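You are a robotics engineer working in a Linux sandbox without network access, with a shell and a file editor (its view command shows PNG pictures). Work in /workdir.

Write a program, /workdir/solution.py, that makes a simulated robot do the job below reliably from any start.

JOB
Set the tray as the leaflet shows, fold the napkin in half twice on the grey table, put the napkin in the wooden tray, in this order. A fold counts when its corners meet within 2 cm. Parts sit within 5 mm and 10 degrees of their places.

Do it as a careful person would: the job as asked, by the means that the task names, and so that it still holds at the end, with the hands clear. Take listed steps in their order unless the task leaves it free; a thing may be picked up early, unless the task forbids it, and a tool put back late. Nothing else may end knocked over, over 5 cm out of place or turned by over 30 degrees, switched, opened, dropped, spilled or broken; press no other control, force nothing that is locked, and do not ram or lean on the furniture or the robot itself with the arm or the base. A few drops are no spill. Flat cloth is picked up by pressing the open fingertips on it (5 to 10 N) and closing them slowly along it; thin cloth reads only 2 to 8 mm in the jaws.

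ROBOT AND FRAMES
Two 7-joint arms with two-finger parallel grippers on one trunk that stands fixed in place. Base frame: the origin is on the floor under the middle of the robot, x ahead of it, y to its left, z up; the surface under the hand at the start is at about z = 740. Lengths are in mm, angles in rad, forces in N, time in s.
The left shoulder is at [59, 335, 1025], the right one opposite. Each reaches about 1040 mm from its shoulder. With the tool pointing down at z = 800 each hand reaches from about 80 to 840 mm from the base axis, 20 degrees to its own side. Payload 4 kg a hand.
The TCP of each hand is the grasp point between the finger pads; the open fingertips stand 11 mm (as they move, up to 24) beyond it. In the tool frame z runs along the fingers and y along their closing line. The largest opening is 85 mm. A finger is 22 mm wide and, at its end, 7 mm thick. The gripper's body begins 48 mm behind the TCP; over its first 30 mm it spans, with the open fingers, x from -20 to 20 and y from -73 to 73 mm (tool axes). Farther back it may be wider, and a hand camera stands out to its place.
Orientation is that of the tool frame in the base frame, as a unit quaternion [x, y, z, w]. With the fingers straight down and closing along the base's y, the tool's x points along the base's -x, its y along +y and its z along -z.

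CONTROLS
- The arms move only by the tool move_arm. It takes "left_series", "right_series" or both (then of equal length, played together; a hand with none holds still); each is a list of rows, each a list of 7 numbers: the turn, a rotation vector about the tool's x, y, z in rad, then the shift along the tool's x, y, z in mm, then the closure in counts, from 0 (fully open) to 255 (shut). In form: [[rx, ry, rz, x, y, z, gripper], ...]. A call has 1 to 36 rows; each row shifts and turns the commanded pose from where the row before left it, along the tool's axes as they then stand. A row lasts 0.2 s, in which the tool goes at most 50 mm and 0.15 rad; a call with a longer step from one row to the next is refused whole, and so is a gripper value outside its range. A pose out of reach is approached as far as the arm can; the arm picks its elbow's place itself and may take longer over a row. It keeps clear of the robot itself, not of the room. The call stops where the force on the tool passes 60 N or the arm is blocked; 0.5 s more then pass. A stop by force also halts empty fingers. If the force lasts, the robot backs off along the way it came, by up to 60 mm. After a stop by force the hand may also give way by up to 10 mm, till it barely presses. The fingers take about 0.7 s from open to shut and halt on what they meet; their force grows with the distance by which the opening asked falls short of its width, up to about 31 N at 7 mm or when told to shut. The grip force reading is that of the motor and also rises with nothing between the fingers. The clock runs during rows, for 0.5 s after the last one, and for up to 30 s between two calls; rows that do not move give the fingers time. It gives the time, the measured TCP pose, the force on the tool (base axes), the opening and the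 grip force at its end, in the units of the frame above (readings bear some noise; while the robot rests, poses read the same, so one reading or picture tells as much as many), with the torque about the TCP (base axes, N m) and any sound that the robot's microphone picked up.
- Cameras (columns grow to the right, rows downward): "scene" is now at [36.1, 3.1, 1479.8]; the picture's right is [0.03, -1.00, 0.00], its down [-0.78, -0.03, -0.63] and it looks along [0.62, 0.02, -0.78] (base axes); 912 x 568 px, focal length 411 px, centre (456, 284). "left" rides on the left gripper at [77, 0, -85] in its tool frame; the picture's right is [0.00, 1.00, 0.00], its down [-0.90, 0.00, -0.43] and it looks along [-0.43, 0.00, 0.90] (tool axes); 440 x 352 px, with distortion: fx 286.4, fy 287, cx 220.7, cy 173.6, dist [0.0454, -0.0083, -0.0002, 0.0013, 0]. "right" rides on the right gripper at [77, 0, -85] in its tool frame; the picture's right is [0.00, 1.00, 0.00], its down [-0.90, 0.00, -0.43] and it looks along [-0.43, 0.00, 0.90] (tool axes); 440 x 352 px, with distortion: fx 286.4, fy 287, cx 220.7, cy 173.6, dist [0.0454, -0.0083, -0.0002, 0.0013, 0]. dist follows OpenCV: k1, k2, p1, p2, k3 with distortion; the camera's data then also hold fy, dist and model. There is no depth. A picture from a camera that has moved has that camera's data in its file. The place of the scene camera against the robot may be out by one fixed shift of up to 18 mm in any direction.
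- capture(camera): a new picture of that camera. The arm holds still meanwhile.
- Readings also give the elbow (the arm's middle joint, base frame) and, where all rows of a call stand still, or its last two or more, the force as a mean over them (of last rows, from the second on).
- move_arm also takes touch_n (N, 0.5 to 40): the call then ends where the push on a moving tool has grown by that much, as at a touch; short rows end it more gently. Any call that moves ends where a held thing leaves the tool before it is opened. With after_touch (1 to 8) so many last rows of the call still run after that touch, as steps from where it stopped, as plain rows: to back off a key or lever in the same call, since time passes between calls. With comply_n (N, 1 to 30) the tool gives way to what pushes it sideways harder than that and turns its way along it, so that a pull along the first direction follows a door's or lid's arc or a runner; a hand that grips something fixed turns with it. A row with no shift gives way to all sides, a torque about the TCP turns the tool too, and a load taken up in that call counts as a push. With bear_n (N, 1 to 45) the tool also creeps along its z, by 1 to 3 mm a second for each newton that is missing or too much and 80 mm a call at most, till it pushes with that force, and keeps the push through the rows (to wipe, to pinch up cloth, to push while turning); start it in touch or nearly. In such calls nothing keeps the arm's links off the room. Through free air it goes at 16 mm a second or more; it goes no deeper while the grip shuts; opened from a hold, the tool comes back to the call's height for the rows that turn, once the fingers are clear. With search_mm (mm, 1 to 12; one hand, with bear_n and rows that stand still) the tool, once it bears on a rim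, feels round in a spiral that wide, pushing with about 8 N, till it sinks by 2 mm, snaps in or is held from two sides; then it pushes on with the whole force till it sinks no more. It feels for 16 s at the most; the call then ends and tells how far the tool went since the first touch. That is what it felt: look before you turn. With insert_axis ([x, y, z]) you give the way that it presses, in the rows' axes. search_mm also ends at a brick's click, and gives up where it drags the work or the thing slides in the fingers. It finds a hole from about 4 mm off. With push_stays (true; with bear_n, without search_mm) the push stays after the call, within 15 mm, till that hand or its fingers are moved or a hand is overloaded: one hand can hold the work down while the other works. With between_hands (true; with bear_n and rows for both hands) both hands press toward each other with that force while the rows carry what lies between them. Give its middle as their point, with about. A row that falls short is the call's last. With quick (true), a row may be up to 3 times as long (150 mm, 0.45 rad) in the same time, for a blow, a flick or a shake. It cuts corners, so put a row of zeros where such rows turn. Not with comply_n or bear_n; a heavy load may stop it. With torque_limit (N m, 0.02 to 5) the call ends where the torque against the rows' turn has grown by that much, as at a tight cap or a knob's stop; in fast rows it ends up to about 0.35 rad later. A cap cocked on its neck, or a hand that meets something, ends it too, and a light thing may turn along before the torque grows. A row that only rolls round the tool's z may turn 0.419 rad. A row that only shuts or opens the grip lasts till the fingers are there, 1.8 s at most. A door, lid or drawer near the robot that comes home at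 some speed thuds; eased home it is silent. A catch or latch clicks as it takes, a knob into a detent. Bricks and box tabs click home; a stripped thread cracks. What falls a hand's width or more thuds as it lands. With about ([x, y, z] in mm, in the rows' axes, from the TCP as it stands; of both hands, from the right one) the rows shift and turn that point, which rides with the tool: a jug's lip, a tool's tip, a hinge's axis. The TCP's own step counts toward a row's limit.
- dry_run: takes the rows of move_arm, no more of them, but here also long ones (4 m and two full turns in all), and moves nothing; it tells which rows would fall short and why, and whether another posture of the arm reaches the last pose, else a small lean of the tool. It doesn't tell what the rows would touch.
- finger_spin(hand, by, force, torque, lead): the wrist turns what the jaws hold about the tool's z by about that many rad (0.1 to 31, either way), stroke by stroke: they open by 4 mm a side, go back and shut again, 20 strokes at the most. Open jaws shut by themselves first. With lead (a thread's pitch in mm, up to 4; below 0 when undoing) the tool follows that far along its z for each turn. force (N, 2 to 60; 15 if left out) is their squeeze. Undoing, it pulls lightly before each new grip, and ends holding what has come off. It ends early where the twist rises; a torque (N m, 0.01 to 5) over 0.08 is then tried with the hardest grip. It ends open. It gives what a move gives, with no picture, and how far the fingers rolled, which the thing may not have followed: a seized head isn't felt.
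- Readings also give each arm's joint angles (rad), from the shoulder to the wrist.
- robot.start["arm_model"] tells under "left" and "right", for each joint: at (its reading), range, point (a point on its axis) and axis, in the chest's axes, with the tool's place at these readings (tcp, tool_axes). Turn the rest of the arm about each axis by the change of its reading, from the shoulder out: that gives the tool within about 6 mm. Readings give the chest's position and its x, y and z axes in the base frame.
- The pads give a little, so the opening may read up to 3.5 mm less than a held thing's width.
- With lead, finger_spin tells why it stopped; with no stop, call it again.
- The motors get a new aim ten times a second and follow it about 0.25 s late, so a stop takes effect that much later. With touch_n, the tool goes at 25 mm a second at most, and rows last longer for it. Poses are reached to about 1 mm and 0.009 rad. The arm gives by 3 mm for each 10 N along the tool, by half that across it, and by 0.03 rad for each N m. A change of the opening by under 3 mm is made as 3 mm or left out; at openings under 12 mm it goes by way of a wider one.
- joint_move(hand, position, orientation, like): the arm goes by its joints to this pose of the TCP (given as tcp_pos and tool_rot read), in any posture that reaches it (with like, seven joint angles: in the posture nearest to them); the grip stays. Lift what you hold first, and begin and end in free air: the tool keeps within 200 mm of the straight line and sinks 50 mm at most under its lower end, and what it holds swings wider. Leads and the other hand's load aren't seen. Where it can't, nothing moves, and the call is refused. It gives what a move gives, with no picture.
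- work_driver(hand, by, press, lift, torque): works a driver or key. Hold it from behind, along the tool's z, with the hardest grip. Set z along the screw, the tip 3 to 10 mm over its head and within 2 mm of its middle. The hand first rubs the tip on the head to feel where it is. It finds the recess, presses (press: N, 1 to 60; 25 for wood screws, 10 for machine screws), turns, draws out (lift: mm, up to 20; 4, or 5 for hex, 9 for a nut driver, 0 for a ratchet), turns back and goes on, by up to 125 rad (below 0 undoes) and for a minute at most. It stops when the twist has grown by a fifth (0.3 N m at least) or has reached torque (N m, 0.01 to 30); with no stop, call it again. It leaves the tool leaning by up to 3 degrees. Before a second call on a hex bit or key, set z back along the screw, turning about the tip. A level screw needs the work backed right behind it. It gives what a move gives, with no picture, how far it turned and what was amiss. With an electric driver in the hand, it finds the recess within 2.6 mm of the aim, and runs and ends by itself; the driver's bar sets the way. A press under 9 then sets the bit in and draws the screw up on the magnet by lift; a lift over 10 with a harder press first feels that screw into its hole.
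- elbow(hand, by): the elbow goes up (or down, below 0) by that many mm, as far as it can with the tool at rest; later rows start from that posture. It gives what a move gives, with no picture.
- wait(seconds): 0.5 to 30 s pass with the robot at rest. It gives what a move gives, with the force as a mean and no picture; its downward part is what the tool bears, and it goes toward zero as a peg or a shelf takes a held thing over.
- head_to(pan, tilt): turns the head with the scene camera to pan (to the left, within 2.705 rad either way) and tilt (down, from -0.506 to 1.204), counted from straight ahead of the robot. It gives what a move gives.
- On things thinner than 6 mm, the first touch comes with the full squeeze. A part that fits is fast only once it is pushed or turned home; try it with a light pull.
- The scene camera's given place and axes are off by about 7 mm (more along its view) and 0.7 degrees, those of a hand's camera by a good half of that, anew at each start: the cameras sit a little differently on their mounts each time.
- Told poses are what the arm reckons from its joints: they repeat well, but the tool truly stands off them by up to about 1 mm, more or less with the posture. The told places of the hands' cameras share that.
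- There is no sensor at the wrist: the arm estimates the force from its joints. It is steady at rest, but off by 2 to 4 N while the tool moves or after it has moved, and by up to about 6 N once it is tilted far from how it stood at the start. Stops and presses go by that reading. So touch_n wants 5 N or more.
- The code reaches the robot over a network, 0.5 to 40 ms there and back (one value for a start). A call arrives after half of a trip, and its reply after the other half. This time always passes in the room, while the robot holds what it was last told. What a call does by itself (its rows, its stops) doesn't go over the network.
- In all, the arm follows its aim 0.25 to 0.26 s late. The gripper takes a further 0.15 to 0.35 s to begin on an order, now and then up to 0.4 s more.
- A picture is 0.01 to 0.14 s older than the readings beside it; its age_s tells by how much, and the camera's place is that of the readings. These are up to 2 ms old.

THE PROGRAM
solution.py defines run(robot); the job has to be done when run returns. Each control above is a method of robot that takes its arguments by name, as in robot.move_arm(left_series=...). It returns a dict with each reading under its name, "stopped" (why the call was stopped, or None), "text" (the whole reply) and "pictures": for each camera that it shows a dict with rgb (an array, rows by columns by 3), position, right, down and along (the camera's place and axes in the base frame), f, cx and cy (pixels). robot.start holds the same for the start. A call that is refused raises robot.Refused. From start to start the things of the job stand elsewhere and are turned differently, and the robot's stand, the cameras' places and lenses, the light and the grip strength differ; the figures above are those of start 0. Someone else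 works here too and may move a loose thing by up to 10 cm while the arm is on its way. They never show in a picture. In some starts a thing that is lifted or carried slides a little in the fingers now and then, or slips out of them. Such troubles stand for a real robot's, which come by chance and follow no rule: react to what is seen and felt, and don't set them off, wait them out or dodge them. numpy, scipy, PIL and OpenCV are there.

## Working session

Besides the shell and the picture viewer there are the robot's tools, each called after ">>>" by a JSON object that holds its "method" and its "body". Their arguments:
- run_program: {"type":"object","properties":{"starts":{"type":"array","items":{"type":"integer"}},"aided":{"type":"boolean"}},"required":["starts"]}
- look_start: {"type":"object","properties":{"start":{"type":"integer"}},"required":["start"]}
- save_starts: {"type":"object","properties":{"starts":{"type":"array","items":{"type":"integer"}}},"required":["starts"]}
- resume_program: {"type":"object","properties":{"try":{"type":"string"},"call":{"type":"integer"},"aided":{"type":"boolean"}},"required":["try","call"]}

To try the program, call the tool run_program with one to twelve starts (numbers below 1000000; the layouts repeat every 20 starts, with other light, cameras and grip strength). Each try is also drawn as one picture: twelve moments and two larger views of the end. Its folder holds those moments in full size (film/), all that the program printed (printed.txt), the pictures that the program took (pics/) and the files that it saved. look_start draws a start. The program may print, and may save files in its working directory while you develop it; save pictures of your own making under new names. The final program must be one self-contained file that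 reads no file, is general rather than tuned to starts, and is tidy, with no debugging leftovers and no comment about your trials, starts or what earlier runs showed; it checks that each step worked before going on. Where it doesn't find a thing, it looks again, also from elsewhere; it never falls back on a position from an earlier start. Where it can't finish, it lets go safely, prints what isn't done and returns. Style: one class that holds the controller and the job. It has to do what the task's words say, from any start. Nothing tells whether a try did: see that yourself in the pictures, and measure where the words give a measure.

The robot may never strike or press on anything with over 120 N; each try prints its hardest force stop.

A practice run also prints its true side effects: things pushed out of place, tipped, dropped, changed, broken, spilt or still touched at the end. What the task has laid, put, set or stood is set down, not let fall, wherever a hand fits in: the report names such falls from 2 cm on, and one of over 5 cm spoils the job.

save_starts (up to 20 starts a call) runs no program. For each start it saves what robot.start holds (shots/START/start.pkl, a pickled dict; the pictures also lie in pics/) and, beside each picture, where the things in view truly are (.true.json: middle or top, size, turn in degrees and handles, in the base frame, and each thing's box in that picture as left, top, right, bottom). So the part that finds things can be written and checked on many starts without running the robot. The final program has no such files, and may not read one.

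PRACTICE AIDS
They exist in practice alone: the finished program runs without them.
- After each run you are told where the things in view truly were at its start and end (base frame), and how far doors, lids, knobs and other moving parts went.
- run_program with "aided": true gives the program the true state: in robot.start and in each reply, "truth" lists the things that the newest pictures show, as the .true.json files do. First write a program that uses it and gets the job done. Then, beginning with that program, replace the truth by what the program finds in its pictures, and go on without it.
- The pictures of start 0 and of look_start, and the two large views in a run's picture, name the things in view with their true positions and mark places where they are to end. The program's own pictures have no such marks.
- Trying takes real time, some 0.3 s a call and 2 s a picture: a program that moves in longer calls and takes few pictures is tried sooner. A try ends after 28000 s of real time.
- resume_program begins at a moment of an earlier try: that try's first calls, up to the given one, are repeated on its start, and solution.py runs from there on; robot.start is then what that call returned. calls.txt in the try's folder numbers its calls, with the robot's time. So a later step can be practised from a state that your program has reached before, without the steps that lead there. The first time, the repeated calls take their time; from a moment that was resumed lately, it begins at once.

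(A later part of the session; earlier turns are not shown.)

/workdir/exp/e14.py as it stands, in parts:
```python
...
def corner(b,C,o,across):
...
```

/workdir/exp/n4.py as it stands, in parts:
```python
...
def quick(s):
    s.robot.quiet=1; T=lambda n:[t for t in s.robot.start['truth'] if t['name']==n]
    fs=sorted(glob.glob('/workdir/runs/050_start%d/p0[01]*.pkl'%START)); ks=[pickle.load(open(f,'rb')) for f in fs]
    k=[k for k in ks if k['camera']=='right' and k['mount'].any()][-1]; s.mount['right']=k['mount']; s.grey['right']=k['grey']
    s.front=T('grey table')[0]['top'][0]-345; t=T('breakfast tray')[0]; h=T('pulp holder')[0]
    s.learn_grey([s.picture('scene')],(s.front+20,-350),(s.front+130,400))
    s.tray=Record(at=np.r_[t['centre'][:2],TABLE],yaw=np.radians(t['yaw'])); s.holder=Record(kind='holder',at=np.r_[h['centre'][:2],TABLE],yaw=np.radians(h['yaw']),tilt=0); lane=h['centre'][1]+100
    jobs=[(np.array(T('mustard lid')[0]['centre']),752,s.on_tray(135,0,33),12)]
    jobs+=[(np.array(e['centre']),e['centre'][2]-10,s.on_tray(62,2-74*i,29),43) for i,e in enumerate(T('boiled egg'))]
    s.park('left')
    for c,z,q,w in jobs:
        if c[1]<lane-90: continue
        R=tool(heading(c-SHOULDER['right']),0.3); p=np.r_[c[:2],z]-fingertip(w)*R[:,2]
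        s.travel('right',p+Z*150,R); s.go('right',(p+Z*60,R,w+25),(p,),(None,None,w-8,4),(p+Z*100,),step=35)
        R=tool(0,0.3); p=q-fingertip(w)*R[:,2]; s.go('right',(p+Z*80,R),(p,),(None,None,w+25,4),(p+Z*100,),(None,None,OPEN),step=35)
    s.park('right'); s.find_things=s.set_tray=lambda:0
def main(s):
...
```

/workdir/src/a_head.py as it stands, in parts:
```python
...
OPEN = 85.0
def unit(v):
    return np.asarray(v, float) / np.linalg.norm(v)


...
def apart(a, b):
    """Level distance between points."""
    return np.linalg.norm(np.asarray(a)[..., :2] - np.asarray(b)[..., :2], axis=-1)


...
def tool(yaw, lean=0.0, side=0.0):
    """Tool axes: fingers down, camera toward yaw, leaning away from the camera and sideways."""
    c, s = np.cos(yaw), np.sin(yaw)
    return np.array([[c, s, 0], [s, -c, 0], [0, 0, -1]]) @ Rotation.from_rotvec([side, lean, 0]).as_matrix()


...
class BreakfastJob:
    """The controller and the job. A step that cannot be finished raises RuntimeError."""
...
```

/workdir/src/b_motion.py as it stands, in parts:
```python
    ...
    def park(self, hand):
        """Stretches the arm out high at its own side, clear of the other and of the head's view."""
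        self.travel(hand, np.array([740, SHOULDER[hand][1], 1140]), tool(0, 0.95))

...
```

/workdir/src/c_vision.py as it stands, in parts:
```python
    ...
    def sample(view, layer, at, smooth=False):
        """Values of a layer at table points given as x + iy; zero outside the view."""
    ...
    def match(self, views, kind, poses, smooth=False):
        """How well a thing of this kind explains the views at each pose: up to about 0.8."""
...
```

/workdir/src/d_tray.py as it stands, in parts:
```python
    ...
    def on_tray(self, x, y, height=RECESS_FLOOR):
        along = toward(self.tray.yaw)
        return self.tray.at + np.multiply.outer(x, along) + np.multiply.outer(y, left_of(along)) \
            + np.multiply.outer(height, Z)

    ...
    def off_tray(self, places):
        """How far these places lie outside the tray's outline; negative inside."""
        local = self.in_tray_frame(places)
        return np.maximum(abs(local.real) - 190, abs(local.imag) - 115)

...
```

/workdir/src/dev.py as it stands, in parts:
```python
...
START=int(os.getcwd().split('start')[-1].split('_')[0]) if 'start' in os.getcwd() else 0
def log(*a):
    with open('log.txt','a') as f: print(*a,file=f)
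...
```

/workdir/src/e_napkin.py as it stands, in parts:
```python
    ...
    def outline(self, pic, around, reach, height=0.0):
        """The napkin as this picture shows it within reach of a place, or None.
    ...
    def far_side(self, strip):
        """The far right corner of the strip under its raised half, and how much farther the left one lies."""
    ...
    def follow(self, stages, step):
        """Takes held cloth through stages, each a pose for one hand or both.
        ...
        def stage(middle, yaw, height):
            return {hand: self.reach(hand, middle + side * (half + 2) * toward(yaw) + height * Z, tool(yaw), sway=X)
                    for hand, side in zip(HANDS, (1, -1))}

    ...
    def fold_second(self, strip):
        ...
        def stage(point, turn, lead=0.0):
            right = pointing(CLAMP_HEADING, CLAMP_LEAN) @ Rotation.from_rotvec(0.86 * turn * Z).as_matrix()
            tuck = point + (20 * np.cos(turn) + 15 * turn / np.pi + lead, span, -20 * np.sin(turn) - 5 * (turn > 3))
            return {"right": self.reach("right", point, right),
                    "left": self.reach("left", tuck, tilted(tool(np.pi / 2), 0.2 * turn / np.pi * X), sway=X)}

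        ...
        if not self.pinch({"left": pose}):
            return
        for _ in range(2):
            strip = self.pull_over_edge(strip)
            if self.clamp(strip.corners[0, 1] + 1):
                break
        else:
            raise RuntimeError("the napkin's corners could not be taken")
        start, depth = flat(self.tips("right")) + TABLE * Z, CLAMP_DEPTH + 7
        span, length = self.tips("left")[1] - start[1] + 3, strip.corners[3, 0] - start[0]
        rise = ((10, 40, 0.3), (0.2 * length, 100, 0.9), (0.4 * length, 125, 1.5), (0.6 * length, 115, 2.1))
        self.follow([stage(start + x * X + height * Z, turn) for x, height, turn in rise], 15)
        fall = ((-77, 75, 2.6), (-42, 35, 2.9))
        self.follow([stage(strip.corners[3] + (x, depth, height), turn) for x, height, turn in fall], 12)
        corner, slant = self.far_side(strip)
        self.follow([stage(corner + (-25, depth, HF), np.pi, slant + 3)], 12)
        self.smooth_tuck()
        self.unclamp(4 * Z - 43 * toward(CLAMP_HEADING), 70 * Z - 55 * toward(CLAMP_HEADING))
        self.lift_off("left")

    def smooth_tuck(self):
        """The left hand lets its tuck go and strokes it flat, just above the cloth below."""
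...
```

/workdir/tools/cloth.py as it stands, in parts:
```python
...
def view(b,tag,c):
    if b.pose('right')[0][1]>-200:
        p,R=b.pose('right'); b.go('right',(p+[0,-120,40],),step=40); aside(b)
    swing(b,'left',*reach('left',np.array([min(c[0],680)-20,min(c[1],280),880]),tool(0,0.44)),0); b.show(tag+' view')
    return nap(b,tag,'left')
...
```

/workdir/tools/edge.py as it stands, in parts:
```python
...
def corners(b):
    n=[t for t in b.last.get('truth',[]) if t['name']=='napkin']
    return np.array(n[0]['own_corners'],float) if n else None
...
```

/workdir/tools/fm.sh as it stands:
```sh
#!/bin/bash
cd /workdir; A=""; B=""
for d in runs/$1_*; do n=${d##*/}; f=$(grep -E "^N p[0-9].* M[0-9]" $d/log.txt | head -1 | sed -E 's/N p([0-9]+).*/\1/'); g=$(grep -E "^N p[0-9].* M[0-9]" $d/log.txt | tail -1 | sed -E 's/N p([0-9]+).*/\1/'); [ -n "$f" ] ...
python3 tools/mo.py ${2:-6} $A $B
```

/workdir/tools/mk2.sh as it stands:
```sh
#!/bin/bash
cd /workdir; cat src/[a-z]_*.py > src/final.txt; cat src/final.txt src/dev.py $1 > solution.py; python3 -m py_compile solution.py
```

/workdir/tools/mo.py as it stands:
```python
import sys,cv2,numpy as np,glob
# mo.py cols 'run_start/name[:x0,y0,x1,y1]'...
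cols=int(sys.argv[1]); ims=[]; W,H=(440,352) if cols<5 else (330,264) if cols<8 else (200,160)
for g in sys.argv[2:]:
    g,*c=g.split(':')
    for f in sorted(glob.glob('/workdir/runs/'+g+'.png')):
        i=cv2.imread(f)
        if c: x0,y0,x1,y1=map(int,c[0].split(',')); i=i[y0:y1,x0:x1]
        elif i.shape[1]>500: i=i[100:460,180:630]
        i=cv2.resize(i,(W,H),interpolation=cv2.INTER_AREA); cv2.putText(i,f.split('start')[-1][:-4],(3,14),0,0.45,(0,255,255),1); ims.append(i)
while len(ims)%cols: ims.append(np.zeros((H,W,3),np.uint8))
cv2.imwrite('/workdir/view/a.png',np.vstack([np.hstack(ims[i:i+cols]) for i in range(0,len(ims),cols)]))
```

```bash
cd /workdir; cat > tools/fz.py <<'E'
import sys,glob,re
for r in sys.argv[1:]:
  for d in sorted(glob.glob('/workdir/runs/%s_*'%r)):
    L=open(d+'/log.txt').read().split('\n'); cl=[i for i,l in enumerate(L) if l.startswith('N clamp True')]
    if len(cl)<2: continue
    f1=[l for l in L[:cl[0]] if re.match(r'N p\d',l)][-1]; M=[l for l in L if re.match(r'N p\d.* M\d',l)]
    sq=lambda s:re.sub(r' +',' ',s).replace('[ ','[')
    g=lambda l:sq(re.sub(r'^N p\S+ \S+ \[.*?\] ','',l)).replace(' AB',':')
    T=[l for l in L if l.startswith('T ')]; T=T[0][T[0].index('held'):] if T else ''
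    last=[l for l in L[cl[1]:] if re.match(r'N p\d.* M\d',l)][0]
    print(d[-3:],g(f1),'|',sq(L[cl[0]][17:]),'|',T,'|',g(M[0]),'|',g(last).split('] ')[1])
E
python3 tools/fz.py 054 055
```

```text
220 0.02 [307 290 144 149] m6,7 | [7 -32 1 -32] | held -22,8,36 L-2,0 | -0.13 [152 149 164 151] M14:-10,-4 | M5:2,2
221 0.04 [308 288 144 150] m6,6 | [6 -31 2 -29] | held -19,10,34 | 0.03 [139 149 159 154] M12:-4,0 | M21:-16,-7
222 0.04 [305 292 144 150] m5,7 | [7 -35 2 -32] | held -22,8,35 | 0.05 [140 151 161 153] M16:-7,-6 | M11:-10,3
223 0.03 [306 288 145 150] m5,7 | [6 -31 2 -31] | held -17,16,34 L-4,-7 | -0.14 [151 153 167 159] M9:-2,3 | M8:-1,-6
224 0.01 [309 289 143 151] m6,7 | [3 -33 -1 -30] | held -29,14,34 L2,-5 | -0.21 [154 150 166 152] M9:-6,-4 | M5:1,0
226 0.04 [307 289 141 150] m6,7 | [4 -31 0 -29] | held -30,10,34 L5,-1 | -0.55 [144 147 165 153] M13:-4,4 | M5:-2,-2
227 0.03 [304 288 145 151] m6,7 | [7 -32 3 -29] | held -15,12,34 L-2,-2 | -0.10 [147 150 166 155] M10:-2,0 | M9:-4,-4
228 0.02 [303 288 142 150] m5,7 | [7 -32 2 -31] | held -21,14,36 L-4,-6 | -0.13 [153 153 166 156] M15:-10,2 | M7:2,-4
229 0.02 [306 289 145 150] m6,6 | [5 -32 2 -30] | held -13,18,34 L-4,-7 | -0.17 [152 155 166 161] M10:-2,6 | M11:-2,-10
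230 0.02 [306 287 143 150] m6,6 | [6 -33 1 -30] | held -32,10,34 L6,0 | -0.19 [143 150 161 152] M10:-2,-6 | M9:-6,4
231 0.03 [307 289 145 148] m5,7 | [5 -34 1 -30] | held -20,11,34 L2,0 | 0.02 [139 146 162 156] M12:-2,1 | M19:-14,-4
220 0.03 [305 287 145 149] m6,6 | [6 -34 2 -31] | held -22,8,36 | 0.02 [138 149 160 152] M13:-6,-7 | M16:-14,0
222 0.03 [308 289 142 151] m6,7 | [4 -35 -1 -31] | held -34,8,34 L9,0 | -0.26 [145 146 166 153] M10:-6,-5 | M5:0,2
223 0.02 [305 290 141 150] m5,6 | [8 -32 3 -31] | held -19,17,40 L-2,-6 | -0.22 [154 153 167 154] M9:-4,2 | M8:-3,-5
224 0.04 [310 287 143 151] m5,5 | [5 -32 1 -32] | held -20,10,34 L-6,-2 | -0.20 [151 151 163 155] M9:-4,2 | M7:-2,-4
226 0.04 [309 293 139 150] m6,8 | [3 -31 0 -27] | held -22,18,33 L-6,-7 | -0.11 [151 151 161 157] M11:6,4 | M16:-9,-8
227 0.02 [304 290 141 150] m6,7 | [8 -32 3 -31] | held -19,18,40 L-4,-8 | -0.24 [153 153 166 153] M11:-6,0 | M6:-2,-3
228 0.03 [306 293 142 150] m5,6 | [5 -32 1 -30] | held -25,10,34 | -0.03 [143 148 166 154] M23:-15,-2 | M12:-8,-5
229 0.04 [305 289 141 150] m6,7 | [7 -33 4 -29] | held -23,15,40 L0,-3 | -0.07 [144 150 166 159] M8:0,4 | M20:-15,-8
230 0.02 [304 287 143 151] m6,7 | [7 -32 2 -31] | held -24,9,36 | -0.02 [141 149 165 152] M16:-10,-6 | M13:-12,0
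231 0.02 [307 287 144 149] m5,7 | [5 -34 0 -31] | held -21,15,40 L-3,-6 | -0.36 [149 150 161 151] M15:9,-7 | M16:-14,6
```

```bash
cd /workdir; cat > tools/cz.py <<'E'
import sys,glob,re,pickle,numpy as np
exec(open('/workdir/src/final.txt').read())
def load(f):
    k=pickle.load(open(f,'rb')); shot=k['pic']; j=BreakfastJob.__new__(BreakfastJob); j.mount={'right':k['mount']}; j.grey={'right':k['grey']}
    pic=Record(camera='right',rgb=shot["rgb"],position=np.array(shot["position"]),axes=np.array([shot["right"],shot["down"],shot["along"]]).T,focal=(shot["f"],shot.get("fy",shot["f"])),centre=(shot["cx"]-0.5,shot["cy"]-0.5),lens=shot.get("dist",np.zeros(5)),gap=OPEN)
    t=[t for t in k['truth'] if t['name']=='napkin'][0]; return j,pic,t
def stripe(j,n,corner,u,v):
    xs=np.arange(22,80,.5); P=corner[:2]+xs[:,None,None]*u[:2]+np.arange(10,24,2)[:,None]*v[:2]
    w=j.sample(n.view,n.view.warm,P@[1,1j],smooth=True).mean(1); w=np.convolve(w,np.ones(17)/17,'valid'); return xs[8+w.argmin()]
if __name__=='__main__':
  R=[]
  for r in sys.argv[1:]:
    for d in sorted(glob.glob('/workdir/runs/%s_*'%r)):
        L=open(d+'/log.txt').read().split('\n'); cl=[i for i,l in enumerate(L) if l.startswith('N clamp True')]
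        if len(cl)<2: continue
        num=lambda l:int(re.match(r'N p(\d+)',l)[1]); M=[l for l in L[:cl[1]] if re.match(r'N p\d.* M\d',l)]; E=[l for l in L[cl[1]:] if re.match(r'N p\d.* M\d',l)]
        if not E: continue
        o=[]
        for l,k,h in((M[0],2,0),(M[-1],3,0),(E[0],0,8)):
            j,pic,t=load(d+'/p%03d.pkl'%num(l)); n=j.outline(pic,np.array(t['centre'],float),320,h); c=n.corners
            u=unit(c[(k+3)%4]-c[k]); v=unit(c[(k+1)%4]-c[k]); K=np.array(t['own_corners'],float); a=(K[0]+K[1]-K[2]-K[3])/2
            o+=[np.linalg.norm(K[:,None]-K,axis=2).max(),a@u,a@v,stripe(j,n,c[k],u,v)-35]
        R.append(o); print(r,d[-3:],*[l[6:] for l in L if l.startswith('PAR')],' | '.join('M%2d a%3d,%3d c%3d'%tuple(np.round(o[i:i+4])) for i in(0,4,8)))
  R=np.array(R); print('mean',R.mean(0).round(1),'\nsd',R.std(0).round(1)); A=np.c_[np.ones(len(R)),R[:,9:11]]; w=np.linalg.lstsq(A,R[:,11],rcond=None)[0]; print(w.round(2),(A@w-R[:,11]).std().round(1))
E
python3 tools/cz.py 054 055
```

```text
054 220 25 0 30 M14 a  9,  6 c  4 | M 8 a  4,  3 c  8 | M 5 a  3,  2 c 16
054 221 19 -0.6 30 M12 a  3,  0 c -4 | M 9 a  0, -1 c -3 | M21 a-17, -5 c  0
054 222 25 0 0 M16 a  7,  6 c 38 | M 8 a  0,  5 c -2 | M11 a-10,  2 c  5
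054 223 19 0 30 M 9 a  2, -3 c  9 | M 8 a -2, -4 c 13 | M 8 a -1, -6 c 20
054 224 25 -0.6 30 M 9 a  4,  5 c  5 | M 8 a  3,  5 c  8 | M 5 a  1,  1 c 13
054 226 25 0 30 M13 a  5, -1 c  0 | M 6 a -3, -1 c  0 | M 5 a -2, -3 c  9
054 227 19 -0.6 30 M10 a  2,  0 c  4 | M 9 a -2,  0 c  6 | M 9 a -4, -5 c 11
054 228 25 0 0 M16 a 10,  0 c 10 | M 9 a  2, -2 c 14 | M 8 a  2, -4 c 23
054 229 19 0 30 M10 a  3, -6 c 14 | M 9 a  0, -6 c 18 | M11 a -2,-10 c 22
054 230 25 -0.6 30 M10 a  1,  7 c 38 | M13 a -3,  7 c -2 | M10 a -6,  4 c  0
054 231 19 0 0 M13 a  3, -1 c -4 | M12 a  4, -1 c -2 | M20 a-14, -7 c  6
055 220 15 -0.6 30 M13 a  5,  7 c -3 | M10 a  0,  7 c -2 | M16 a-13,  2 c  1
055 222 15 0 0 M10 a  4,  6 c 36 | M10 a  0,  6 c -1 | M 5 a -1,  2 c 12
055 223 21 -0.6 30 M10 a  4, -1 c 10 | M 7 a  0, -2 c 12 | M 9 a -2, -6 c 16
055 224 15 -0.6 30 M 9 a  4, -1 c  6 | M 8 a  2, -1 c  8 | M 7 a -3, -5 c 14
055 226 15 -0.6 30 M11 a -6, -5 c  4 | M12 a -7, -4 c  8 | M16 a-10, -8 c 10
055 227 21 -0.6 30 M11 a  5,  1 c  8 | M 6 a  0,  0 c 12 | M 6 a -2, -3 c 16
055 228 15 0 0 M23 a 15,  3 c  0 | M 8 a -4, -1 c  3 | M12 a -8, -5 c 10
055 229 21 -0.6 30 M 8 a  0, -4 c  4 | M17 a-13, -6 c  6 | M20 a-15, -9 c  8
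055 230 15 -0.6 30 M17 a 10,  6 c 38 | M13 a -9,  4 c -3 | M13 a-11,  0 c 40
055 231 21 0 0 M15 a-11,  4 c 37 | M19 a-14,  4 c 39 | M16 a-15,  2 c -3
mean [12.5  3.8  1.3 12.2 10.  -2.   0.6  6.6 11.2 -6.1 -2.9 11.8] 
sd [ 3.5  5.2  4.  14.9  3.3  4.9  4.   9.6  5.1  6.   4.   9.4]
[14.46  0.71 -0.57] 8.2
```

```bash
cd /workdir; python3 - <<'E'
s=open('exp/n4.py').read()
a=s.index("    jobs=[("); b=s.index("        R=tool(heading")
s=s[:a]+'''    s.park('left'); s.park('right'); slots=[s.on_tray(62,2-74*i,29) for i in (0,1)]
    for _ in range(5):
        s.robot.capture(camera='scene'); C=[t for t in s.robot.truth if t['name'] in('mustard lid','boiled egg') and t['centre'][1]>=lane-90 and s.off_tray(np.array(t['centre']))>0]
        if not C: break
        c=np.array(C[0]['centre']); egg=C[0]['name']=='boiled egg'
        E=[t['centre'] for t in s.robot.truth if t['name']=='boiled egg']
        z,q,w=(c[2]-10,max(slots,key=lambda q:apart(E,q).min()),43) if egg else (752,s.on_tray(135,0,33),12)
'''+s[b:].replace("(None,None,OPEN),step=35)\n    s.park('right');","(None,None,OPEN),step=35); s.park('right')\n   ")
open('exp/n4.py','w').write(s)
p='src/e_napkin.py'; s=open(p).read()
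old=s[s.index("        rise = ((10, 40, 0.3)"):s.index("        self.smooth_tuck()")]
new='''        rise = ((10, 40, 0.3), (0.2 * length, 100, 0.9), (0.4 * length, 125, 1.5))
        self.follow([stage(start + x * X + height * Z, turn) for x, height, turn in rise], 15)
        self.follow([stage(start + (0.6 * length + DR) * X + 115 * Z, 2.1, DL - DR)], 15)
        fall = ((-77, 75, 2.6), (-42, 35, 2.9))
        self.follow([stage(strip.corners[3] + (x + DR, depth, height), turn, DL - DR) for x, height, turn in fall], 12)
        corner, slant = self.far_side(strip)
        self.follow([stage(corner + (-25, depth, 17), np.pi, slant + DE)], 12)
'''
s=s.replace(old,new).replace("CLAMP_DEPTH + 7\n","CLAMP_DEPTH + 5\n"); open(p,'w').write(s)
s=open('exp/o4.py').read()
s=s[:s.index('BACK=')]+'''B,D=-0.6,30
DR,DL,DE=[(-8,0,-2),(-8,6,3),(-15,-5,-2)][START%3]
log('PAR  ',DR,DL,DE)
'''
open('exp/o5.py','w').write(s)
E
tools/mk2.sh "exp/n4.py exp/o3.py exp/o5.py"; tail -22 exp/n4.py | cut -c1-150 | tail -9
```

```text
        E=[t['centre'] for t in s.robot.truth if t['name']=='boiled egg']
        z,q,w=(c[2]-10,max(slots,key=lambda q:apart(E,q).min()),43) if egg else (752,s.on_tray(135,0,33),12)
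        R=tool(heading(c-SHOULDER['right']),0.3); p=np.r_[c[:2],z]-fingertip(w)*R[:,2]
        s.travel('right',p+Z*150,R); s.go('right',(p+Z*60,R,w+25),(p,),(None,None,w-8,4),(p+Z*100,),step=35)
        R=tool(0,0.3); p=q-fingertip(w)*R[:,2]; s.go('right',(p+Z*80,R),(p,),(None,None,w+25,4),(p+Z*100,),(None,None,OPEN),step=35); s.park('right')
    s.find_things=s.set_tray=lambda:0
def main(s):
    quick(s); s.run()
AWAY=False
```

>>> {"method": "run_program", "body": {"starts": [220,221,222,223,224,225,226,227,228,229,230,231], "aided": true}}

```text
start 220: the program ran to its end; ended at 348 s after 142 calls; force stops 0; side effects: none; picture: runs/056_start220/film.png
truly, at the start (base frame, mm): breakfast tray middle [717.0, -252.0, 751.0], turned 100.0 degrees; egg cup middle [463.0, -140.0, 758.0], turned 90.0 degrees; boiled egg middle [499.0, 12.0, 772.0], turned 90.0 degrees; egg cup middle [531.0, -153.0, 758.0], turned 90.0 degrees; boiled egg middle [499.0, -62.0, 772.0], turned 90.0 degrees; egg spoon middle [493.0, -227.0, 748.0], turned -84.0 degrees; egg spoon middle [472.0, -289.0, 748.0], turned 102.0 degrees; salt pot middle [469.0, -373.0, 768.0], turned -24.0 degrees; pepper pot middle [415.0, -359.0, 768.0], turned 13.0 degrees; mustard pot middle [536.0, -370.0, 757.0], turned -4.0 degrees; mustard lid middle [480.0, 159.0, 754.0], turned 70.0 degrees; napkin middle [710.0, 268.0, 740.0], its own corners [[528.0, 395.0, 741.0], [582.0, 97.0, 741.0], [882.0, 146.0, 741.0], [827.0, 444.0, 741.0]], 100% lying open; grey table top [747.0, 34.0, 740.0], turned 90.0 degrees; wooden tray top [731.0, -330.0, 748.0], turned 100.0 degrees; pulp holder middle [499.0, -25.0, 749.0], turned 90.0 degrees
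truly, at the end (base frame, mm): breakfast tray middle [717.0, -252.0, 751.0], turned 100.0 degrees; boiled egg middle [777.0, -180.0, 780.0], turned 50.0 degrees; boiled egg middle [499.0, -62.0, 772.0], turned 90.0 degrees; mustard lid middle [694.0, -119.0, 772.0], turned 18.0 degrees; napkin middle [724.0, -331.0, 751.0], its own corners [[642.0, -266.0, 751.0], [641.0, -268.0, 750.0], [649.0, -270.0, 749.0], [652.0, -270.0, 749.0]], 26% lying open; grey table top [747.0, 34.0, 740.0], turned 90.0 degrees

start 221: the program ran to its end; ended at 305 s after 125 calls; force stops 0; side effects: none; picture: runs/056_start221/film.png
truly, at the start (base frame, mm): breakfast tray middle [617.0, -150.0, 751.0], turned -84.0 degrees; egg cup middle [313.0, -157.0, 758.0], turned -180.0 degrees; boiled egg middle [379.0, 13.0, 772.0], turned 82.0 degrees; egg cup middle [415.0, -150.0, 758.0], turned -52.0 degrees; boiled egg middle [375.0, 215.0, 768.0], turned -179.0 degrees; egg spoon middle [311.0, -405.0, 748.0], turned 0.0 degrees; egg spoon middle [369.0, -254.0, 748.0], turned 90.0 degrees; salt pot middle [442.0, -372.0, 768.0], turned -102.0 degrees; pepper pot middle [362.0, -354.0, 768.0], turned 79.0 degrees; mustard pot middle [426.0, -319.0, 757.0], turned 95.0 degrees; mustard lid middle [357.0, 143.0, 754.0], turned -23.0 degrees; napkin middle [594.0, 258.0, 740.0], its own corners [[428.0, 405.0, 741.0], [447.0, 103.0, 741.0], [750.0, 117.0, 741.0], [731.0, 418.0, 741.0]], 100% lying open; grey table top [647.0, 34.0, 740.0], turned 90.0 degrees; wooden tray top [608.0, -70.0, 748.0], turned -84.0 degrees; pulp holder middle [374.0, -24.0, 749.0], turned 82.0 degrees
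truly, at the end (base frame, mm): breakfast tray middle [617.0, -150.0, 751.0], turned -84.0 degrees; boiled egg middle [627.0, -211.0, 780.0], turned 35.0 degrees; boiled egg middle [552.0, -220.0, 780.0], turned 120.0 degrees; mustard lid middle [632.0, -286.0, 772.0], turned -78.0 degrees; napkin middle [598.0, -65.0, 752.0], its own corners [[520.0, 1.0, 750.0], [520.0, -2.0, 750.0], [525.0, 0.0, 749.0], [528.0, 0.0, 749.0]], 27% lying open; grey table top [647.0, 34.0, 740.0], turned 90.0 degrees; wooden tray top [608.0, -70.0, 748.0], turned -84.0 degrees

start 222: the program ran to its end; ended at 335 s after 136 calls; force stops 0; side effects: none; picture: runs/056_start222/film.png
truly, at the start (base frame, mm): breakfast tray middle [723.0, -246.0, 751.0], turned 87.0 degrees; egg cup middle [459.0, -159.0, 758.0], turned 90.0 degrees; boiled egg middle [490.0, -4.0, 772.0], turned 68.0 degrees; egg cup middle [531.0, -153.0, 758.0], turned 90.0 degrees; boiled egg middle [662.0, 8.0, 768.0], turned 123.0 degrees; egg spoon middle [497.0, -217.0, 748.0], turned -89.0 degrees; egg spoon middle [479.0, -279.0, 748.0], turned -95.0 degrees; salt pot middle [550.0, -377.0, 768.0], turned 169.0 degrees; pepper pot middle [434.0, -357.0, 768.0], turned 46.0 degrees; mustard pot middle [491.0, -345.0, 757.0], turned 95.0 degrees; mustard lid middle [473.0, 147.0, 754.0], turned 60.0 degrees; napkin middle [712.0, 258.0, 740.0], its own corners [[587.0, 441.0, 741.0], [533.0, 143.0, 741.0], [830.0, 83.0, 741.0], [885.0, 381.0, 741.0]], 100% lying open; grey table top [747.0, 34.0, 740.0], turned 90.0 degrees; wooden tray top [719.0, -326.0, 748.0], turned 87.0 degrees; pulp holder middle [476.0, -38.0, 749.0], turned 68.0 degrees
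truly, at the end (base frame, mm): breakfast tray middle [723.0, -246.0, 751.0], turned 87.0 degrees; egg cup middle [459.0, -159.0, 758.0], turned 90.0 degrees; boiled egg middle [800.0, -187.0, 780.0], turned 31.0 degrees; egg cup middle [531.0, -153.0, 758.0], turned 90.0 degrees; boiled egg middle [726.0, -184.0, 780.0], turned 94.0 degrees; egg spoon middle [497.0, -217.0, 748.0], turned -89.0 degrees; mustard lid middle [734.0, -112.0, 772.0], turned 10.0 degrees; napkin middle [705.0, -323.0, 752.0], its own corners [[648.0, -240.0, 751.0], [648.0, -243.0, 750.0], [648.0, -239.0, 749.0], [653.0, -237.0, 749.0]], 27% lying open; grey table top [747.0, 34.0, 740.0], turned 90.0 degrees

start 223: the program ran to its end; ended at 354 s after 146 calls; force stops 0; side effects: none; picture: runs/056_start223/film.png
truly, at the start (base frame, mm): breakfast tray middle [603.0, -129.0, 751.0], turned -91.0 degrees; egg cup middle [537.0, -404.0, 758.0], turned 169.0 degrees; boiled egg middle [355.0, 156.0, 768.0], turned 179.0 degrees; egg cup middle [406.0, -152.0, 758.0], turned 102.0 degrees; boiled egg middle [369.0, -68.0, 772.0], turned 92.0 degrees; egg spoon middle [354.0, -217.0, 748.0], turned 82.0 degrees; egg spoon middle [395.0, -265.0, 748.0], turned -88.0 degrees; salt pot middle [369.0, -375.0, 768.0], turned -112.0 degrees; pepper pot middle [370.0, -316.0, 768.0], turned -131.0 degrees; mustard pot middle [435.0, -346.0, 757.0], turned -53.0 degrees; mustard lid middle [302.0, 86.0, 754.0], turned -159.0 degrees; napkin middle [601.0, 273.0, 740.0], its own corners [[424.0, 407.0, 741.0], [466.0, 108.0, 741.0], [768.0, 144.0, 741.0], [726.0, 443.0, 741.0]], 100% lying open; grey table top [647.0, 34.0, 740.0], turned 90.0 degrees;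 wooden tray top [604.0, -49.0, 748.0], turned -91.0 degrees; pulp holder middle [368.0, -31.0, 749.0], turned 92.0 degrees; breakfast leaflet middle [853.0, -161.0, 873.0], turned -87.0 degrees
truly, at the end (base frame, mm): breakfast tray middle [603.0, -129.0, 751.0], turned -91.0 degrees; napkin middle [594.0, -51.0, 751.0], its own corners [[528.0, 28.0, 751.0], [532.0, 25.0, 750.0], [531.0, 27.0, 749.0], [536.0, 29.0, 749.0]], 27% lying open; grey table top [647.0, 34.0, 740.0], turned 90.0 degrees; wooden tray top [604.0, -49.0, 748.0], turned -91.0 degrees

start 224: the program ran to its end; ended at 299 s after 125 calls; force stops 0; side effects: none; picture: runs/056_start224/film.png
truly, at the start (base frame, mm): breakfast tray middle [572.0, -165.0, 751.0], turned -84.0 degrees; egg cup middle [310.0, -127.0, 758.0], turned 23.0 degrees; boiled egg middle [369.0, 46.0, 772.0], turned 89.0 degrees; egg cup middle [399.0, -145.0, 758.0], turned 91.0 degrees; boiled egg middle [289.0, 62.0, 768.0], turned -154.0 degrees; egg spoon middle [369.0, -223.0, 748.0], turned -90.0 degrees; egg spoon middle [355.0, -280.0, 748.0], turned -89.0 degrees; salt pot middle [351.0, -337.0, 768.0], turned 45.0 degrees; pepper pot middle [273.0, -414.0, 768.0], turned 68.0 degrees; mustard pot middle [371.0, -397.0, 757.0], turned 17.0 degrees; mustard lid middle [305.0, 192.0, 754.0], turned 4.0 degrees; napkin middle [570.0, 256.0, 740.0], its own corners [[405.0, 405.0, 741.0], [421.0, 103.0, 741.0], [725.0, 113.0, 741.0], [709.0, 415.0, 741.0]], 100% lying open; grey table top [597.0, 34.0, 740.0], turned 90.0 degrees; wooden tray top [564.0, -86.0, 748.0], turned -84.0 degrees; breakfast leaflet middle [828.0, -180.0, 873.0], turned -91.0 degrees; pulp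 holder middle [368.0, 9.0, 749.0], turned 89.0 degrees
truly, at the end (base frame, mm): breakfast tray middle [572.0, -165.0, 751.0], turned -84.0 degrees; boiled egg middle [582.0, -227.0, 780.0], turned 38.0 degrees; napkin middle [553.0, -86.0, 752.0], its own corners [[486.0, -15.0, 751.0], [488.0, -16.0, 750.0], [481.0, -8.0, 749.0], [487.0, -8.0, 749.0]], 28% lying open; grey table top [597.0, 34.0, 740.0], turned 90.0 degrees; wooden tray top [564.0, -86.0, 748.0], turned -84.0 degrees

start 225: the program ran to its end; ended at 321 s after 137 calls; force stops 0; side effects: none; picture: runs/056_start225/film.png
truly, at the start (base frame, mm): breakfast tray middle [644.0, -90.0, 751.0], turned 87.0 degrees; egg cup middle [410.0, -52.0, 758.0], turned 84.0 degrees; boiled egg middle [449.0, 97.0, 772.0], turned 69.0 degrees; egg cup middle [481.0, -54.0, 758.0], turned 90.0 degrees; boiled egg middle [412.0, 276.0, 768.0], turned -155.0 degrees; egg spoon middle [445.0, -116.0, 748.0], turned -92.0 degrees; egg spoon middle [436.0, -166.0, 748.0], turned -96.0 degrees; salt pot middle [449.0, -222.0, 768.0], turned 5.0 degrees; pepper pot middle [387.0, -270.0, 768.0], turned -178.0 degrees; mustard pot middle [452.0, -294.0, 757.0], turned -106.0 degrees; mustard lid middle [411.0, 200.0, 754.0], turned -10.0 degrees; napkin middle [635.0, 379.0, 740.0], its own corners [[461.0, 516.0, 741.0], [497.0, 216.0, 741.0], [799.0, 247.0, 741.0], [763.0, 547.0, 741.0]], 100% lying open; grey table top [697.0, 134.0, 740.0], turned 90.0 degrees; wooden tray top [640.0, -170.0, 748.0], turned 87.0 degrees; pulp holder middle [436.0, 62.0, 749.0], turned 69.0 degrees
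truly, at the end (base frame, mm): breakfast tray middle [644.0, -90.0, 751.0], turned 87.0 degrees; boiled egg middle [720.0, -31.0, 780.0], turned 20.0 degrees; boiled egg middle [644.0, -29.0, 780.0], turned 144.0 degrees; mustard lid middle [651.0, 45.0, 772.0], turned -68.0 degrees; napkin middle [629.0, -164.0, 752.0], its own corners [[566.0, -84.0, 751.0], [568.0, -87.0, 750.0], [570.0, -83.0, 750.0], [575.0, -83.0, 749.0]], 27% lying open; grey table top [697.0, 134.0, 740.0], turned 90.0 degrees

start 226: the program ran to its end; ended at 308 s after 134 calls; force stops 0; side effects: none; picture: runs/056_start226/film.png
truly, at the start (base frame, mm): breakfast tray middle [580.0, -93.0, 751.0], turned 93.0 degrees; egg cup middle [398.0, -15.0, 758.0], turned 114.0 degrees; boiled egg middle [313.0, 108.0, 772.0], turned 85.0 degrees; egg cup middle [374.0, -98.0, 758.0], turned 99.0 degrees; boiled egg middle [306.0, 34.0, 772.0], turned 85.0 degrees; egg spoon middle [320.0, -165.0, 748.0], turned -84.0 degrees; egg spoon middle [323.0, -381.0, 748.0], turned 171.0 degrees; salt pot middle [334.0, -277.0, 768.0], turned -170.0 degrees; pepper pot middle [419.0, -210.0, 768.0], turned -90.0 degrees; mustard pot middle [393.0, -312.0, 757.0], turned 60.0 degrees; mustard lid middle [308.0, 180.0, 754.0], turned -77.0 degrees; napkin middle [512.0, 347.0, 740.0], its own corners [[354.0, 503.0, 741.0], [357.0, 200.0, 741.0], [660.0, 198.0, 741.0], [657.0, 500.0, 741.0]], 100% lying open; grey table top [597.0, 84.0, 740.0], turned 90.0 degrees; wooden tray top [584.0, -173.0, 748.0], turned 93.0 degrees; pulp holder middle [309.0, 71.0, 749.0], turned 85.0 degrees; breakfast leaflet middle [827.0, -97.0, 873.0], turned -92.0 degrees
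truly, at the end (base frame, mm): breakfast tray middle [580.0, -93.0, 751.0], turned 93.0 degrees; egg cup middle [398.0, -15.0, 758.0], turned 114.0 degrees; napkin middle [576.0, -166.0, 752.0], its own corners [[501.0, -96.0, 750.0], [501.0, -98.0, 750.0], [509.0, -96.0, 750.0], [511.0, -99.0, 749.0]], 27% lying open; grey table top [597.0, 84.0, 740.0], turned 90.0 degrees

start 227: the program ran to its end; ended at 308 s after 132 calls; force stops 0; side effects: none; picture: runs/056_start227/film.png
truly, at the start (base frame, mm): breakfast tray middle [738.0, -137.0, 751.0], turned -88.0 degrees; egg cup middle [564.0, -81.0, 758.0], turned 61.0 degrees; boiled egg middle [480.0, 39.0, 772.0], turned 93.0 degrees; egg cup middle [471.0, -121.0, 758.0], turned 69.0 degrees; boiled egg middle [484.0, -35.0, 772.0], turned 93.0 degrees; egg spoon middle [493.0, -193.0, 748.0], turned -94.0 degrees; egg spoon middle [516.0, -247.0, 748.0], turned -89.0 degrees; salt pot middle [565.0, -369.0, 768.0], turned -133.0 degrees; pepper pot middle [497.0, -316.0, 768.0], turned 82.0 degrees; mustard pot middle [500.0, -376.0, 757.0], turned -2.0 degrees; mustard lid middle [459.0, 127.0, 754.0], turned -15.0 degrees; napkin middle [715.0, 256.0, 740.0], its own corners [[585.0, 436.0, 741.0], [538.0, 137.0, 741.0], [838.0, 84.0, 741.0], [884.0, 383.0, 741.0]], 100% lying open; grey table top [747.0, 34.0, 740.0], turned 90.0 degrees; wooden tray top [736.0, -57.0, 748.0], turned -88.0 degrees; pulp holder middle [482.0, 2.0, 749.0], turned 93.0 degrees
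truly, at the end (base frame, mm): breakfast tray middle [738.0, -137.0, 751.0], turned -88.0 degrees; egg cup middle [564.0, -81.0, 758.0], turned 61.0 degrees; boiled egg middle [743.0, -198.0, 780.0], turned 51.0 degrees; boiled egg middle [484.0, -35.0, 772.0], turned 93.0 degrees; mustard lid middle [745.0, -271.0, 772.0], turned -75.0 degrees; napkin middle [724.0, -62.0, 752.0], its own corners [[665.0, 14.0, 752.0], [667.0, 13.0, 751.0], [656.0, 19.0, 749.0], [662.0, 19.0, 749.0]], 28% lying open; wooden tray top [736.0, -57.0, 748.0], turned -88.0 degrees

start 228: the program ran to its end; ended at 322 s after 141 calls; force stops 0; side effects: none; picture: runs/056_start228/film.png
truly, at the start (base frame, mm): breakfast tray middle [635.0, -83.0, 751.0], turned -87.0 degrees; egg cup middle [359.0, -103.0, 758.0], turned 90.0 degrees; boiled egg middle [372.0, 47.0, 772.0], turned 110.0 degrees; egg cup middle [437.0, -108.0, 758.0], turned 85.0 degrees; boiled egg middle [397.0, -23.0, 772.0], turned 110.0 degrees; egg spoon middle [410.0, -165.0, 748.0], turned -93.0 degrees; egg spoon middle [346.0, -247.0, 748.0], turned 22.0 degrees; salt pot middle [433.0, -264.0, 768.0], turned 97.0 degrees; pepper pot middle [520.0, -342.0, 768.0], turned -120.0 degrees; mustard pot middle [360.0, -338.0, 757.0], turned -166.0 degrees; mustard lid middle [342.0, 256.0, 754.0], turned -36.0 degrees; napkin middle [562.0, 340.0, 740.0], its own corners [[389.0, 479.0, 741.0], [422.0, 179.0, 741.0], [725.0, 207.0, 741.0], [691.0, 507.0, 741.0]], 100% lying open; grey table top [647.0, 84.0, 740.0], turned 90.0 degrees; wooden tray top [630.0, -3.0, 748.0], turned -87.0 degrees; pulp holder middle [385.0, 12.0, 749.0], turned 110.0 degrees; breakfast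 leaflet middle [876.0, -116.0, 873.0], turned -90.0 degrees
truly, at the end (base frame, mm): breakfast tray middle [635.0, -84.0, 751.0], turned -87.0 degrees; boiled egg middle [641.0, -145.0, 780.0], turned 59.0 degrees; boiled egg middle [397.0, -23.0, 772.0], turned 110.0 degrees; napkin middle [621.0, -1.0, 751.0], its own corners [[548.0, 70.0, 750.0], [546.0, 68.0, 750.0], [552.0, 69.0, 750.0], [555.0, 68.0, 749.0]], 27% lying open; grey table top [647.0, 84.0, 740.0], turned 90.0 degrees; wooden tray top [630.0, -4.0, 748.0], turned -87.0 degrees

start 229: the program ran to its end; ended at 340 s after 142 calls; force stops 0; side effects: none; picture: runs/056_start229/film.png
truly, at the start (base frame, mm): breakfast tray middle [732.0, -154.0, 751.0], turned -92.0 degrees; egg cup middle [449.0, -113.0, 758.0], turned -99.0 degrees; boiled egg middle [538.0, 18.0, 772.0], turned 93.0 degrees; egg cup middle [558.0, -134.0, 758.0], turned 99.0 degrees; boiled egg middle [543.0, -56.0, 772.0], turned 93.0 degrees; egg spoon middle [519.0, -205.0, 748.0], turned -99.0 degrees; egg spoon middle [494.0, -260.0, 748.0], turned -90.0 degrees; salt pot middle [466.0, -349.0, 768.0], turned -73.0 degrees; pepper pot middle [473.0, -405.0, 768.0], turned -174.0 degrees; mustard pot middle [570.0, -339.0, 757.0], turned -60.0 degrees; mustard lid middle [474.0, 97.0, 754.0], turned -102.0 degrees; napkin middle [697.0, 264.0, 740.0], its own corners [[605.0, 465.0, 741.0], [501.0, 181.0, 741.0], [784.0, 71.0, 741.0], [888.0, 355.0, 741.0]], 100% lying open; grey table top [747.0, 34.0, 740.0], turned 90.0 degrees; wooden tray top [735.0, -74.0, 748.0], turned -92.0 degrees; pulp holder middle [540.0, -19.0, 749.0], turned 93.0 degrees
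truly, at the end (base frame, mm): breakfast tray middle [732.0, -154.0, 751.0], turned -92.0 degrees; egg cup middle [449.0, -113.0, 758.0], turned -99.0 degrees; boiled egg middle [732.0, -216.0, 780.0], turned 50.0 degrees; egg cup middle [558.0, -134.0, 758.0], turned 99.0 degrees; boiled egg middle [543.0, -56.0, 772.0], turned 93.0 degrees; egg spoon middle [519.0, -205.0, 748.0], turned -99.0 degrees; mustard lid middle [729.0, -289.0, 772.0], turned -147.0 degrees; napkin middle [720.0, -72.0, 751.0], its own corners [[657.0, 9.0, 751.0], [655.0, 7.0, 750.0], [662.0, 5.0, 749.0], [665.0, 5.0, 749.0]], 27% lying open; grey table top [747.0, 34.0, 740.0], turned 90.0 degrees

start 230: the program ran to its end; ended at 329 s after 141 calls; force stops 0; side effects: none; picture: runs/056_start230/film.png
truly, at the start (base frame, mm): breakfast tray middle [565.0, -252.0, 751.0], turned -87.0 degrees; egg cup middle [305.0, -129.0, 758.0], turned 85.0 degrees; boiled egg middle [323.0, 38.0, 772.0], turned 117.0 degrees; egg cup middle [389.0, -147.0, 758.0], turned 82.0 degrees; boiled egg middle [357.0, -28.0, 772.0], turned 117.0 degrees; egg spoon middle [323.0, -211.0, 748.0], turned -97.0 degrees; egg spoon middle [324.0, -263.0, 748.0], turned -89.0 degrees; salt pot middle [266.0, -346.0, 768.0], turned 148.0 degrees; pepper pot middle [339.0, -336.0, 768.0], turned -153.0 degrees; mustard pot middle [394.0, -398.0, 757.0], turned 138.0 degrees; mustard lid middle [491.0, 25.0, 754.0], turned -176.0 degrees; napkin middle [532.0, 280.0, 740.0], its own corners [[361.0, 422.0, 741.0], [390.0, 121.0, 741.0], [693.0, 144.0, 741.0], [664.0, 445.0, 741.0]], 100% lying open; grey table top [597.0, 34.0, 740.0], turned 90.0 degrees; wooden tray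 top [561.0, -172.0, 748.0], turned -87.0 degrees; pulp holder middle [340.0, 5.0, 749.0], turned 117.0 degrees; breakfast leaflet middle [830.0, -83.0, 873.0], turned -91.0 degrees
truly, at the end (base frame, mm): breakfast tray middle [565.0, -252.0, 751.0], turned -87.0 degrees; mustard lid middle [576.0, -386.0, 772.0], turned 145.0 degrees; napkin middle [547.0, -174.0, 751.0], its own corners [[481.0, -97.0, 751.0], [479.0, -99.0, 750.0], [480.0, -98.0, 750.0], [484.0, -99.0, 749.0]], 27% lying open; grey table top [597.0, 34.0, 740.0], turned 90.0 degrees

start 231: the program ran to its end; ended at 307 s after 133 calls; force stops 0; side effects: none; picture: runs/056_start231/film.png
truly, at the start (base frame, mm): breakfast tray middle [612.0, -140.0, 751.0], turned -97.0 degrees; egg cup middle [347.0, -126.0, 758.0], turned 89.0 degrees; boiled egg middle [404.0, 36.0, 772.0], turned 81.0 degrees; egg cup middle [426.0, -120.0, 758.0], turned 74.0 degrees; boiled egg middle [392.0, -37.0, 772.0], turned 81.0 degrees; egg spoon middle [368.0, -216.0, 748.0], turned -96.0 degrees; egg spoon middle [399.0, -262.0, 748.0], turned -92.0 degrees; salt pot middle [415.0, -379.0, 768.0], turned -39.0 degrees; pepper pot middle [329.0, -402.0, 768.0], turned 175.0 degrees; mustard pot middle [341.0, -324.0, 757.0], turned -32.0 degrees; mustard lid middle [350.0, 147.0, 754.0], turned -135.0 degrees; napkin middle [577.0, 242.0, 740.0], its own corners [[417.0, 396.0, 741.0], [424.0, 93.0, 741.0], [727.0, 94.0, 741.0], [721.0, 397.0, 741.0]], 100% lying open; grey table top [647.0, 34.0, 740.0], turned 90.0 degrees; wooden tray top [621.0, -60.0, 748.0], turned -97.0 degrees; pulp holder middle [398.0, 0.0, 749.0], turned 81.0 degrees; breakfast leaflet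 middle [870.0, -178.0, 873.0], turned -90.0 degrees
truly, at the end (base frame, mm): breakfast tray middle [612.0, -140.0, 751.0], turned -97.0 degrees; boiled egg middle [607.0, -202.0, 780.0], turned 34.0 degrees; egg cup middle [426.0, -120.0, 758.0], turned 74.0 degrees; boiled egg middle [392.0, -37.0, 772.0], turned 81.0 degrees; napkin middle [609.0, -58.0, 751.0], its own corners [[553.0, 27.0, 750.0], [557.0, 26.0, 749.0], [560.0, 29.0, 749.0], [565.0, 29.0, 749.0]], 27% lying open; grey table top [647.0, 34.0, 740.0], turned 90.0 degrees; wooden tray top [621.0, -60.0, 748.0], turned -97.0 degrees
```

```bash
cd /workdir; sed -i 's/xs=np.arange(22,80,.5)/xs=np.arange(18,72,.5)/' tools/cz.py; python3 tools/cz.py 056 | sort -k3,5; python3 tools/fz.py 056 | cut -d'|' -f1,3,4 | sed -E 's/^([0-9]+) .*m[0-9],[0-9] /\1/'; tools/fm.sh 056 8
```

```text
mean [15.6  8.1  3.   2.4 10.6 -2.6  1.5  4.9  9.6 -3.9 -1.4  8. ] 
[11.76  1.17 -0.59] 1.9
056 221 -15 -5 -2 M18 a 11,  5 c  0 | M 9 a -4,  3 c  2 | M 8 a -7,  0 c  6
056 224 -15 -5 -2 M11 a  5, -2 c 13 | M11 a  5, -1 c 16 | M11 a  3, -7 c 21
056 227 -15 -5 -2 M17 a 12,  0 c 14 | M14 a 10, -1 c 18 | M13 a  8, -4 c 22
056 230 -15 -5 -2 M18 a 13,  5 c  2 | M 8 a -1,  3 c  6 | M 5 a -2,  0 c  9
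056 222 -8 0 -2 M16 a  9,  0 c  8 | M 7 a  0, -1 c 11 | M 8 a -2, -4 c 16
056 225 -8 0 -2 M13 a  6,  1 c  2 | M 8 a -3,  0 c  6 | M 9 a -5, -3 c  6
056 228 -8 0 -2 M12 a  6,  4 c -2 | M11 a -7,  3 c  0 | M 9 a -6,  1 c  2
056 231 -8 0 -2 M 7 a -2,  0 c  0 | M12 a -6,  1 c  2 | M12 a -7, -4 c  5
056 220 -8 6 3 M23 a 13,  9 c -2 | M14 a -9,  6 c -4 | M11 a -8,  4 c  2
056 223 -8 6 3 M19 a  9,  4 c -2 | M10 a -2,  1 c  2 | M 8 a -3, -2 c  8
056 226 -8 6 3 M21 a 13,  6 c -2 | M10 a -5,  2 c  2 | M10 a -9,  1 c  1
056 229 -8 6 3 M11 a  3,  4 c -2 | M14 a -9,  4 c -1 | M10 a -8,  2 c -1
sd [4.6 4.5 3.2 5.8 2.5 5.3 2.3 6.2 2.  4.8 3.1 7.2]
220| held -24,8,38 | -0.07 [142 149 163 154] M23:-14,-8 
221| held -24,10,36 L0,-2 | -0.03 [143 147 164 152] M18:-11,-4 
222| held -23,13,38 L0,-6 | -0.08 [151 152 167 157] M15:-9,1 
223| held -22,10,36 | -0.08 [145 147 166 153] M19:-9,-3 
224| held -17,13,35 L-9,-6 | -0.17 [155 154 165 156] M10:-5,3 
225| held -22,12,36 L-2,-4 | -0.12 [145 148 167 154] M13:-6,0 
226| held -24,10,36 L-1,-4 | -0.14 [143 147 166 152] M20:-14,-4 
227| held -22,16,36 L-4,-11 | -0.21 [155 154 164 152] M17:-12,3 
228| held -24,10,36 L0,-2 | -0.05 [143 146 165 152] M12:-6,-4 
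229| held -22,10,38 L2,-2 | -0.07 [144 149 164 150] M11:-4,-4 
230| held -26,10,38 L6,0 | -0.02 [150 148 165 153] M18:-13,-4 
231| held -22,14,34 L-2,-5 | -0.37 [147 148 165 152] M6:2,0 
```

View /workdir/view/a.png

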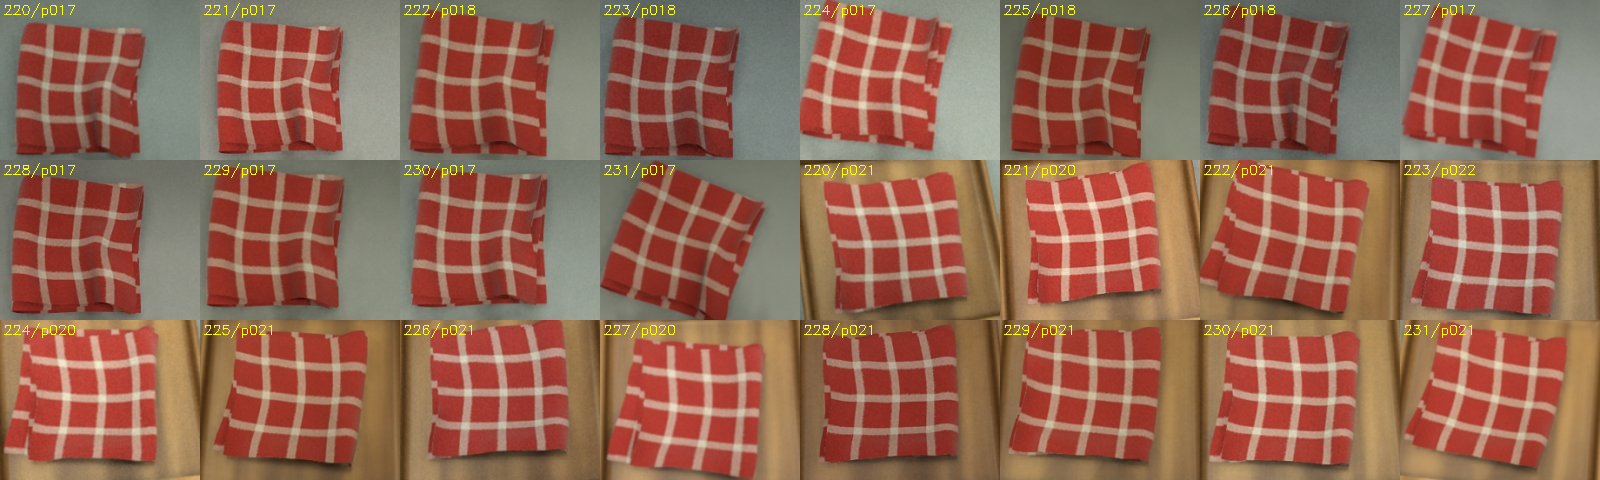

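```bash
cd /workdir; python3 - <<'E'
p='src/e_napkin.py'; s=open(p).read()
s=s.replace("stage(corner + (-25, depth, 17), np.pi, slant + DE)","stage(corner + (-BACK, depth, 17), np.pi, slant + DE + BACK - 25)").replace("CLAMP_DEPTH + 5\n","CLAMP_DEPTH + 3\n"); open(p,'w').write(s)
s=open('exp/o5.py').read()
s=s[:s.index('DR,DL,DE=')]+'''DR,DL,DE=-9,5,1
BACK=[18,11][START%2]
log('PAR  ',BACK,DL,DE)
'''
open('exp/o5.py','w').write(s)
E
tools/mk2.sh "exp/n4.py exp/o3.py exp/o5.py"; sed -i 's/^AWAY=False/AWAY=True/' exp/n4.py; grep -n AWAY solution.py
```

```text
1429:    if globals().get('AWAY',True):
1455:AWAY=False
1476:AWAY=True
```

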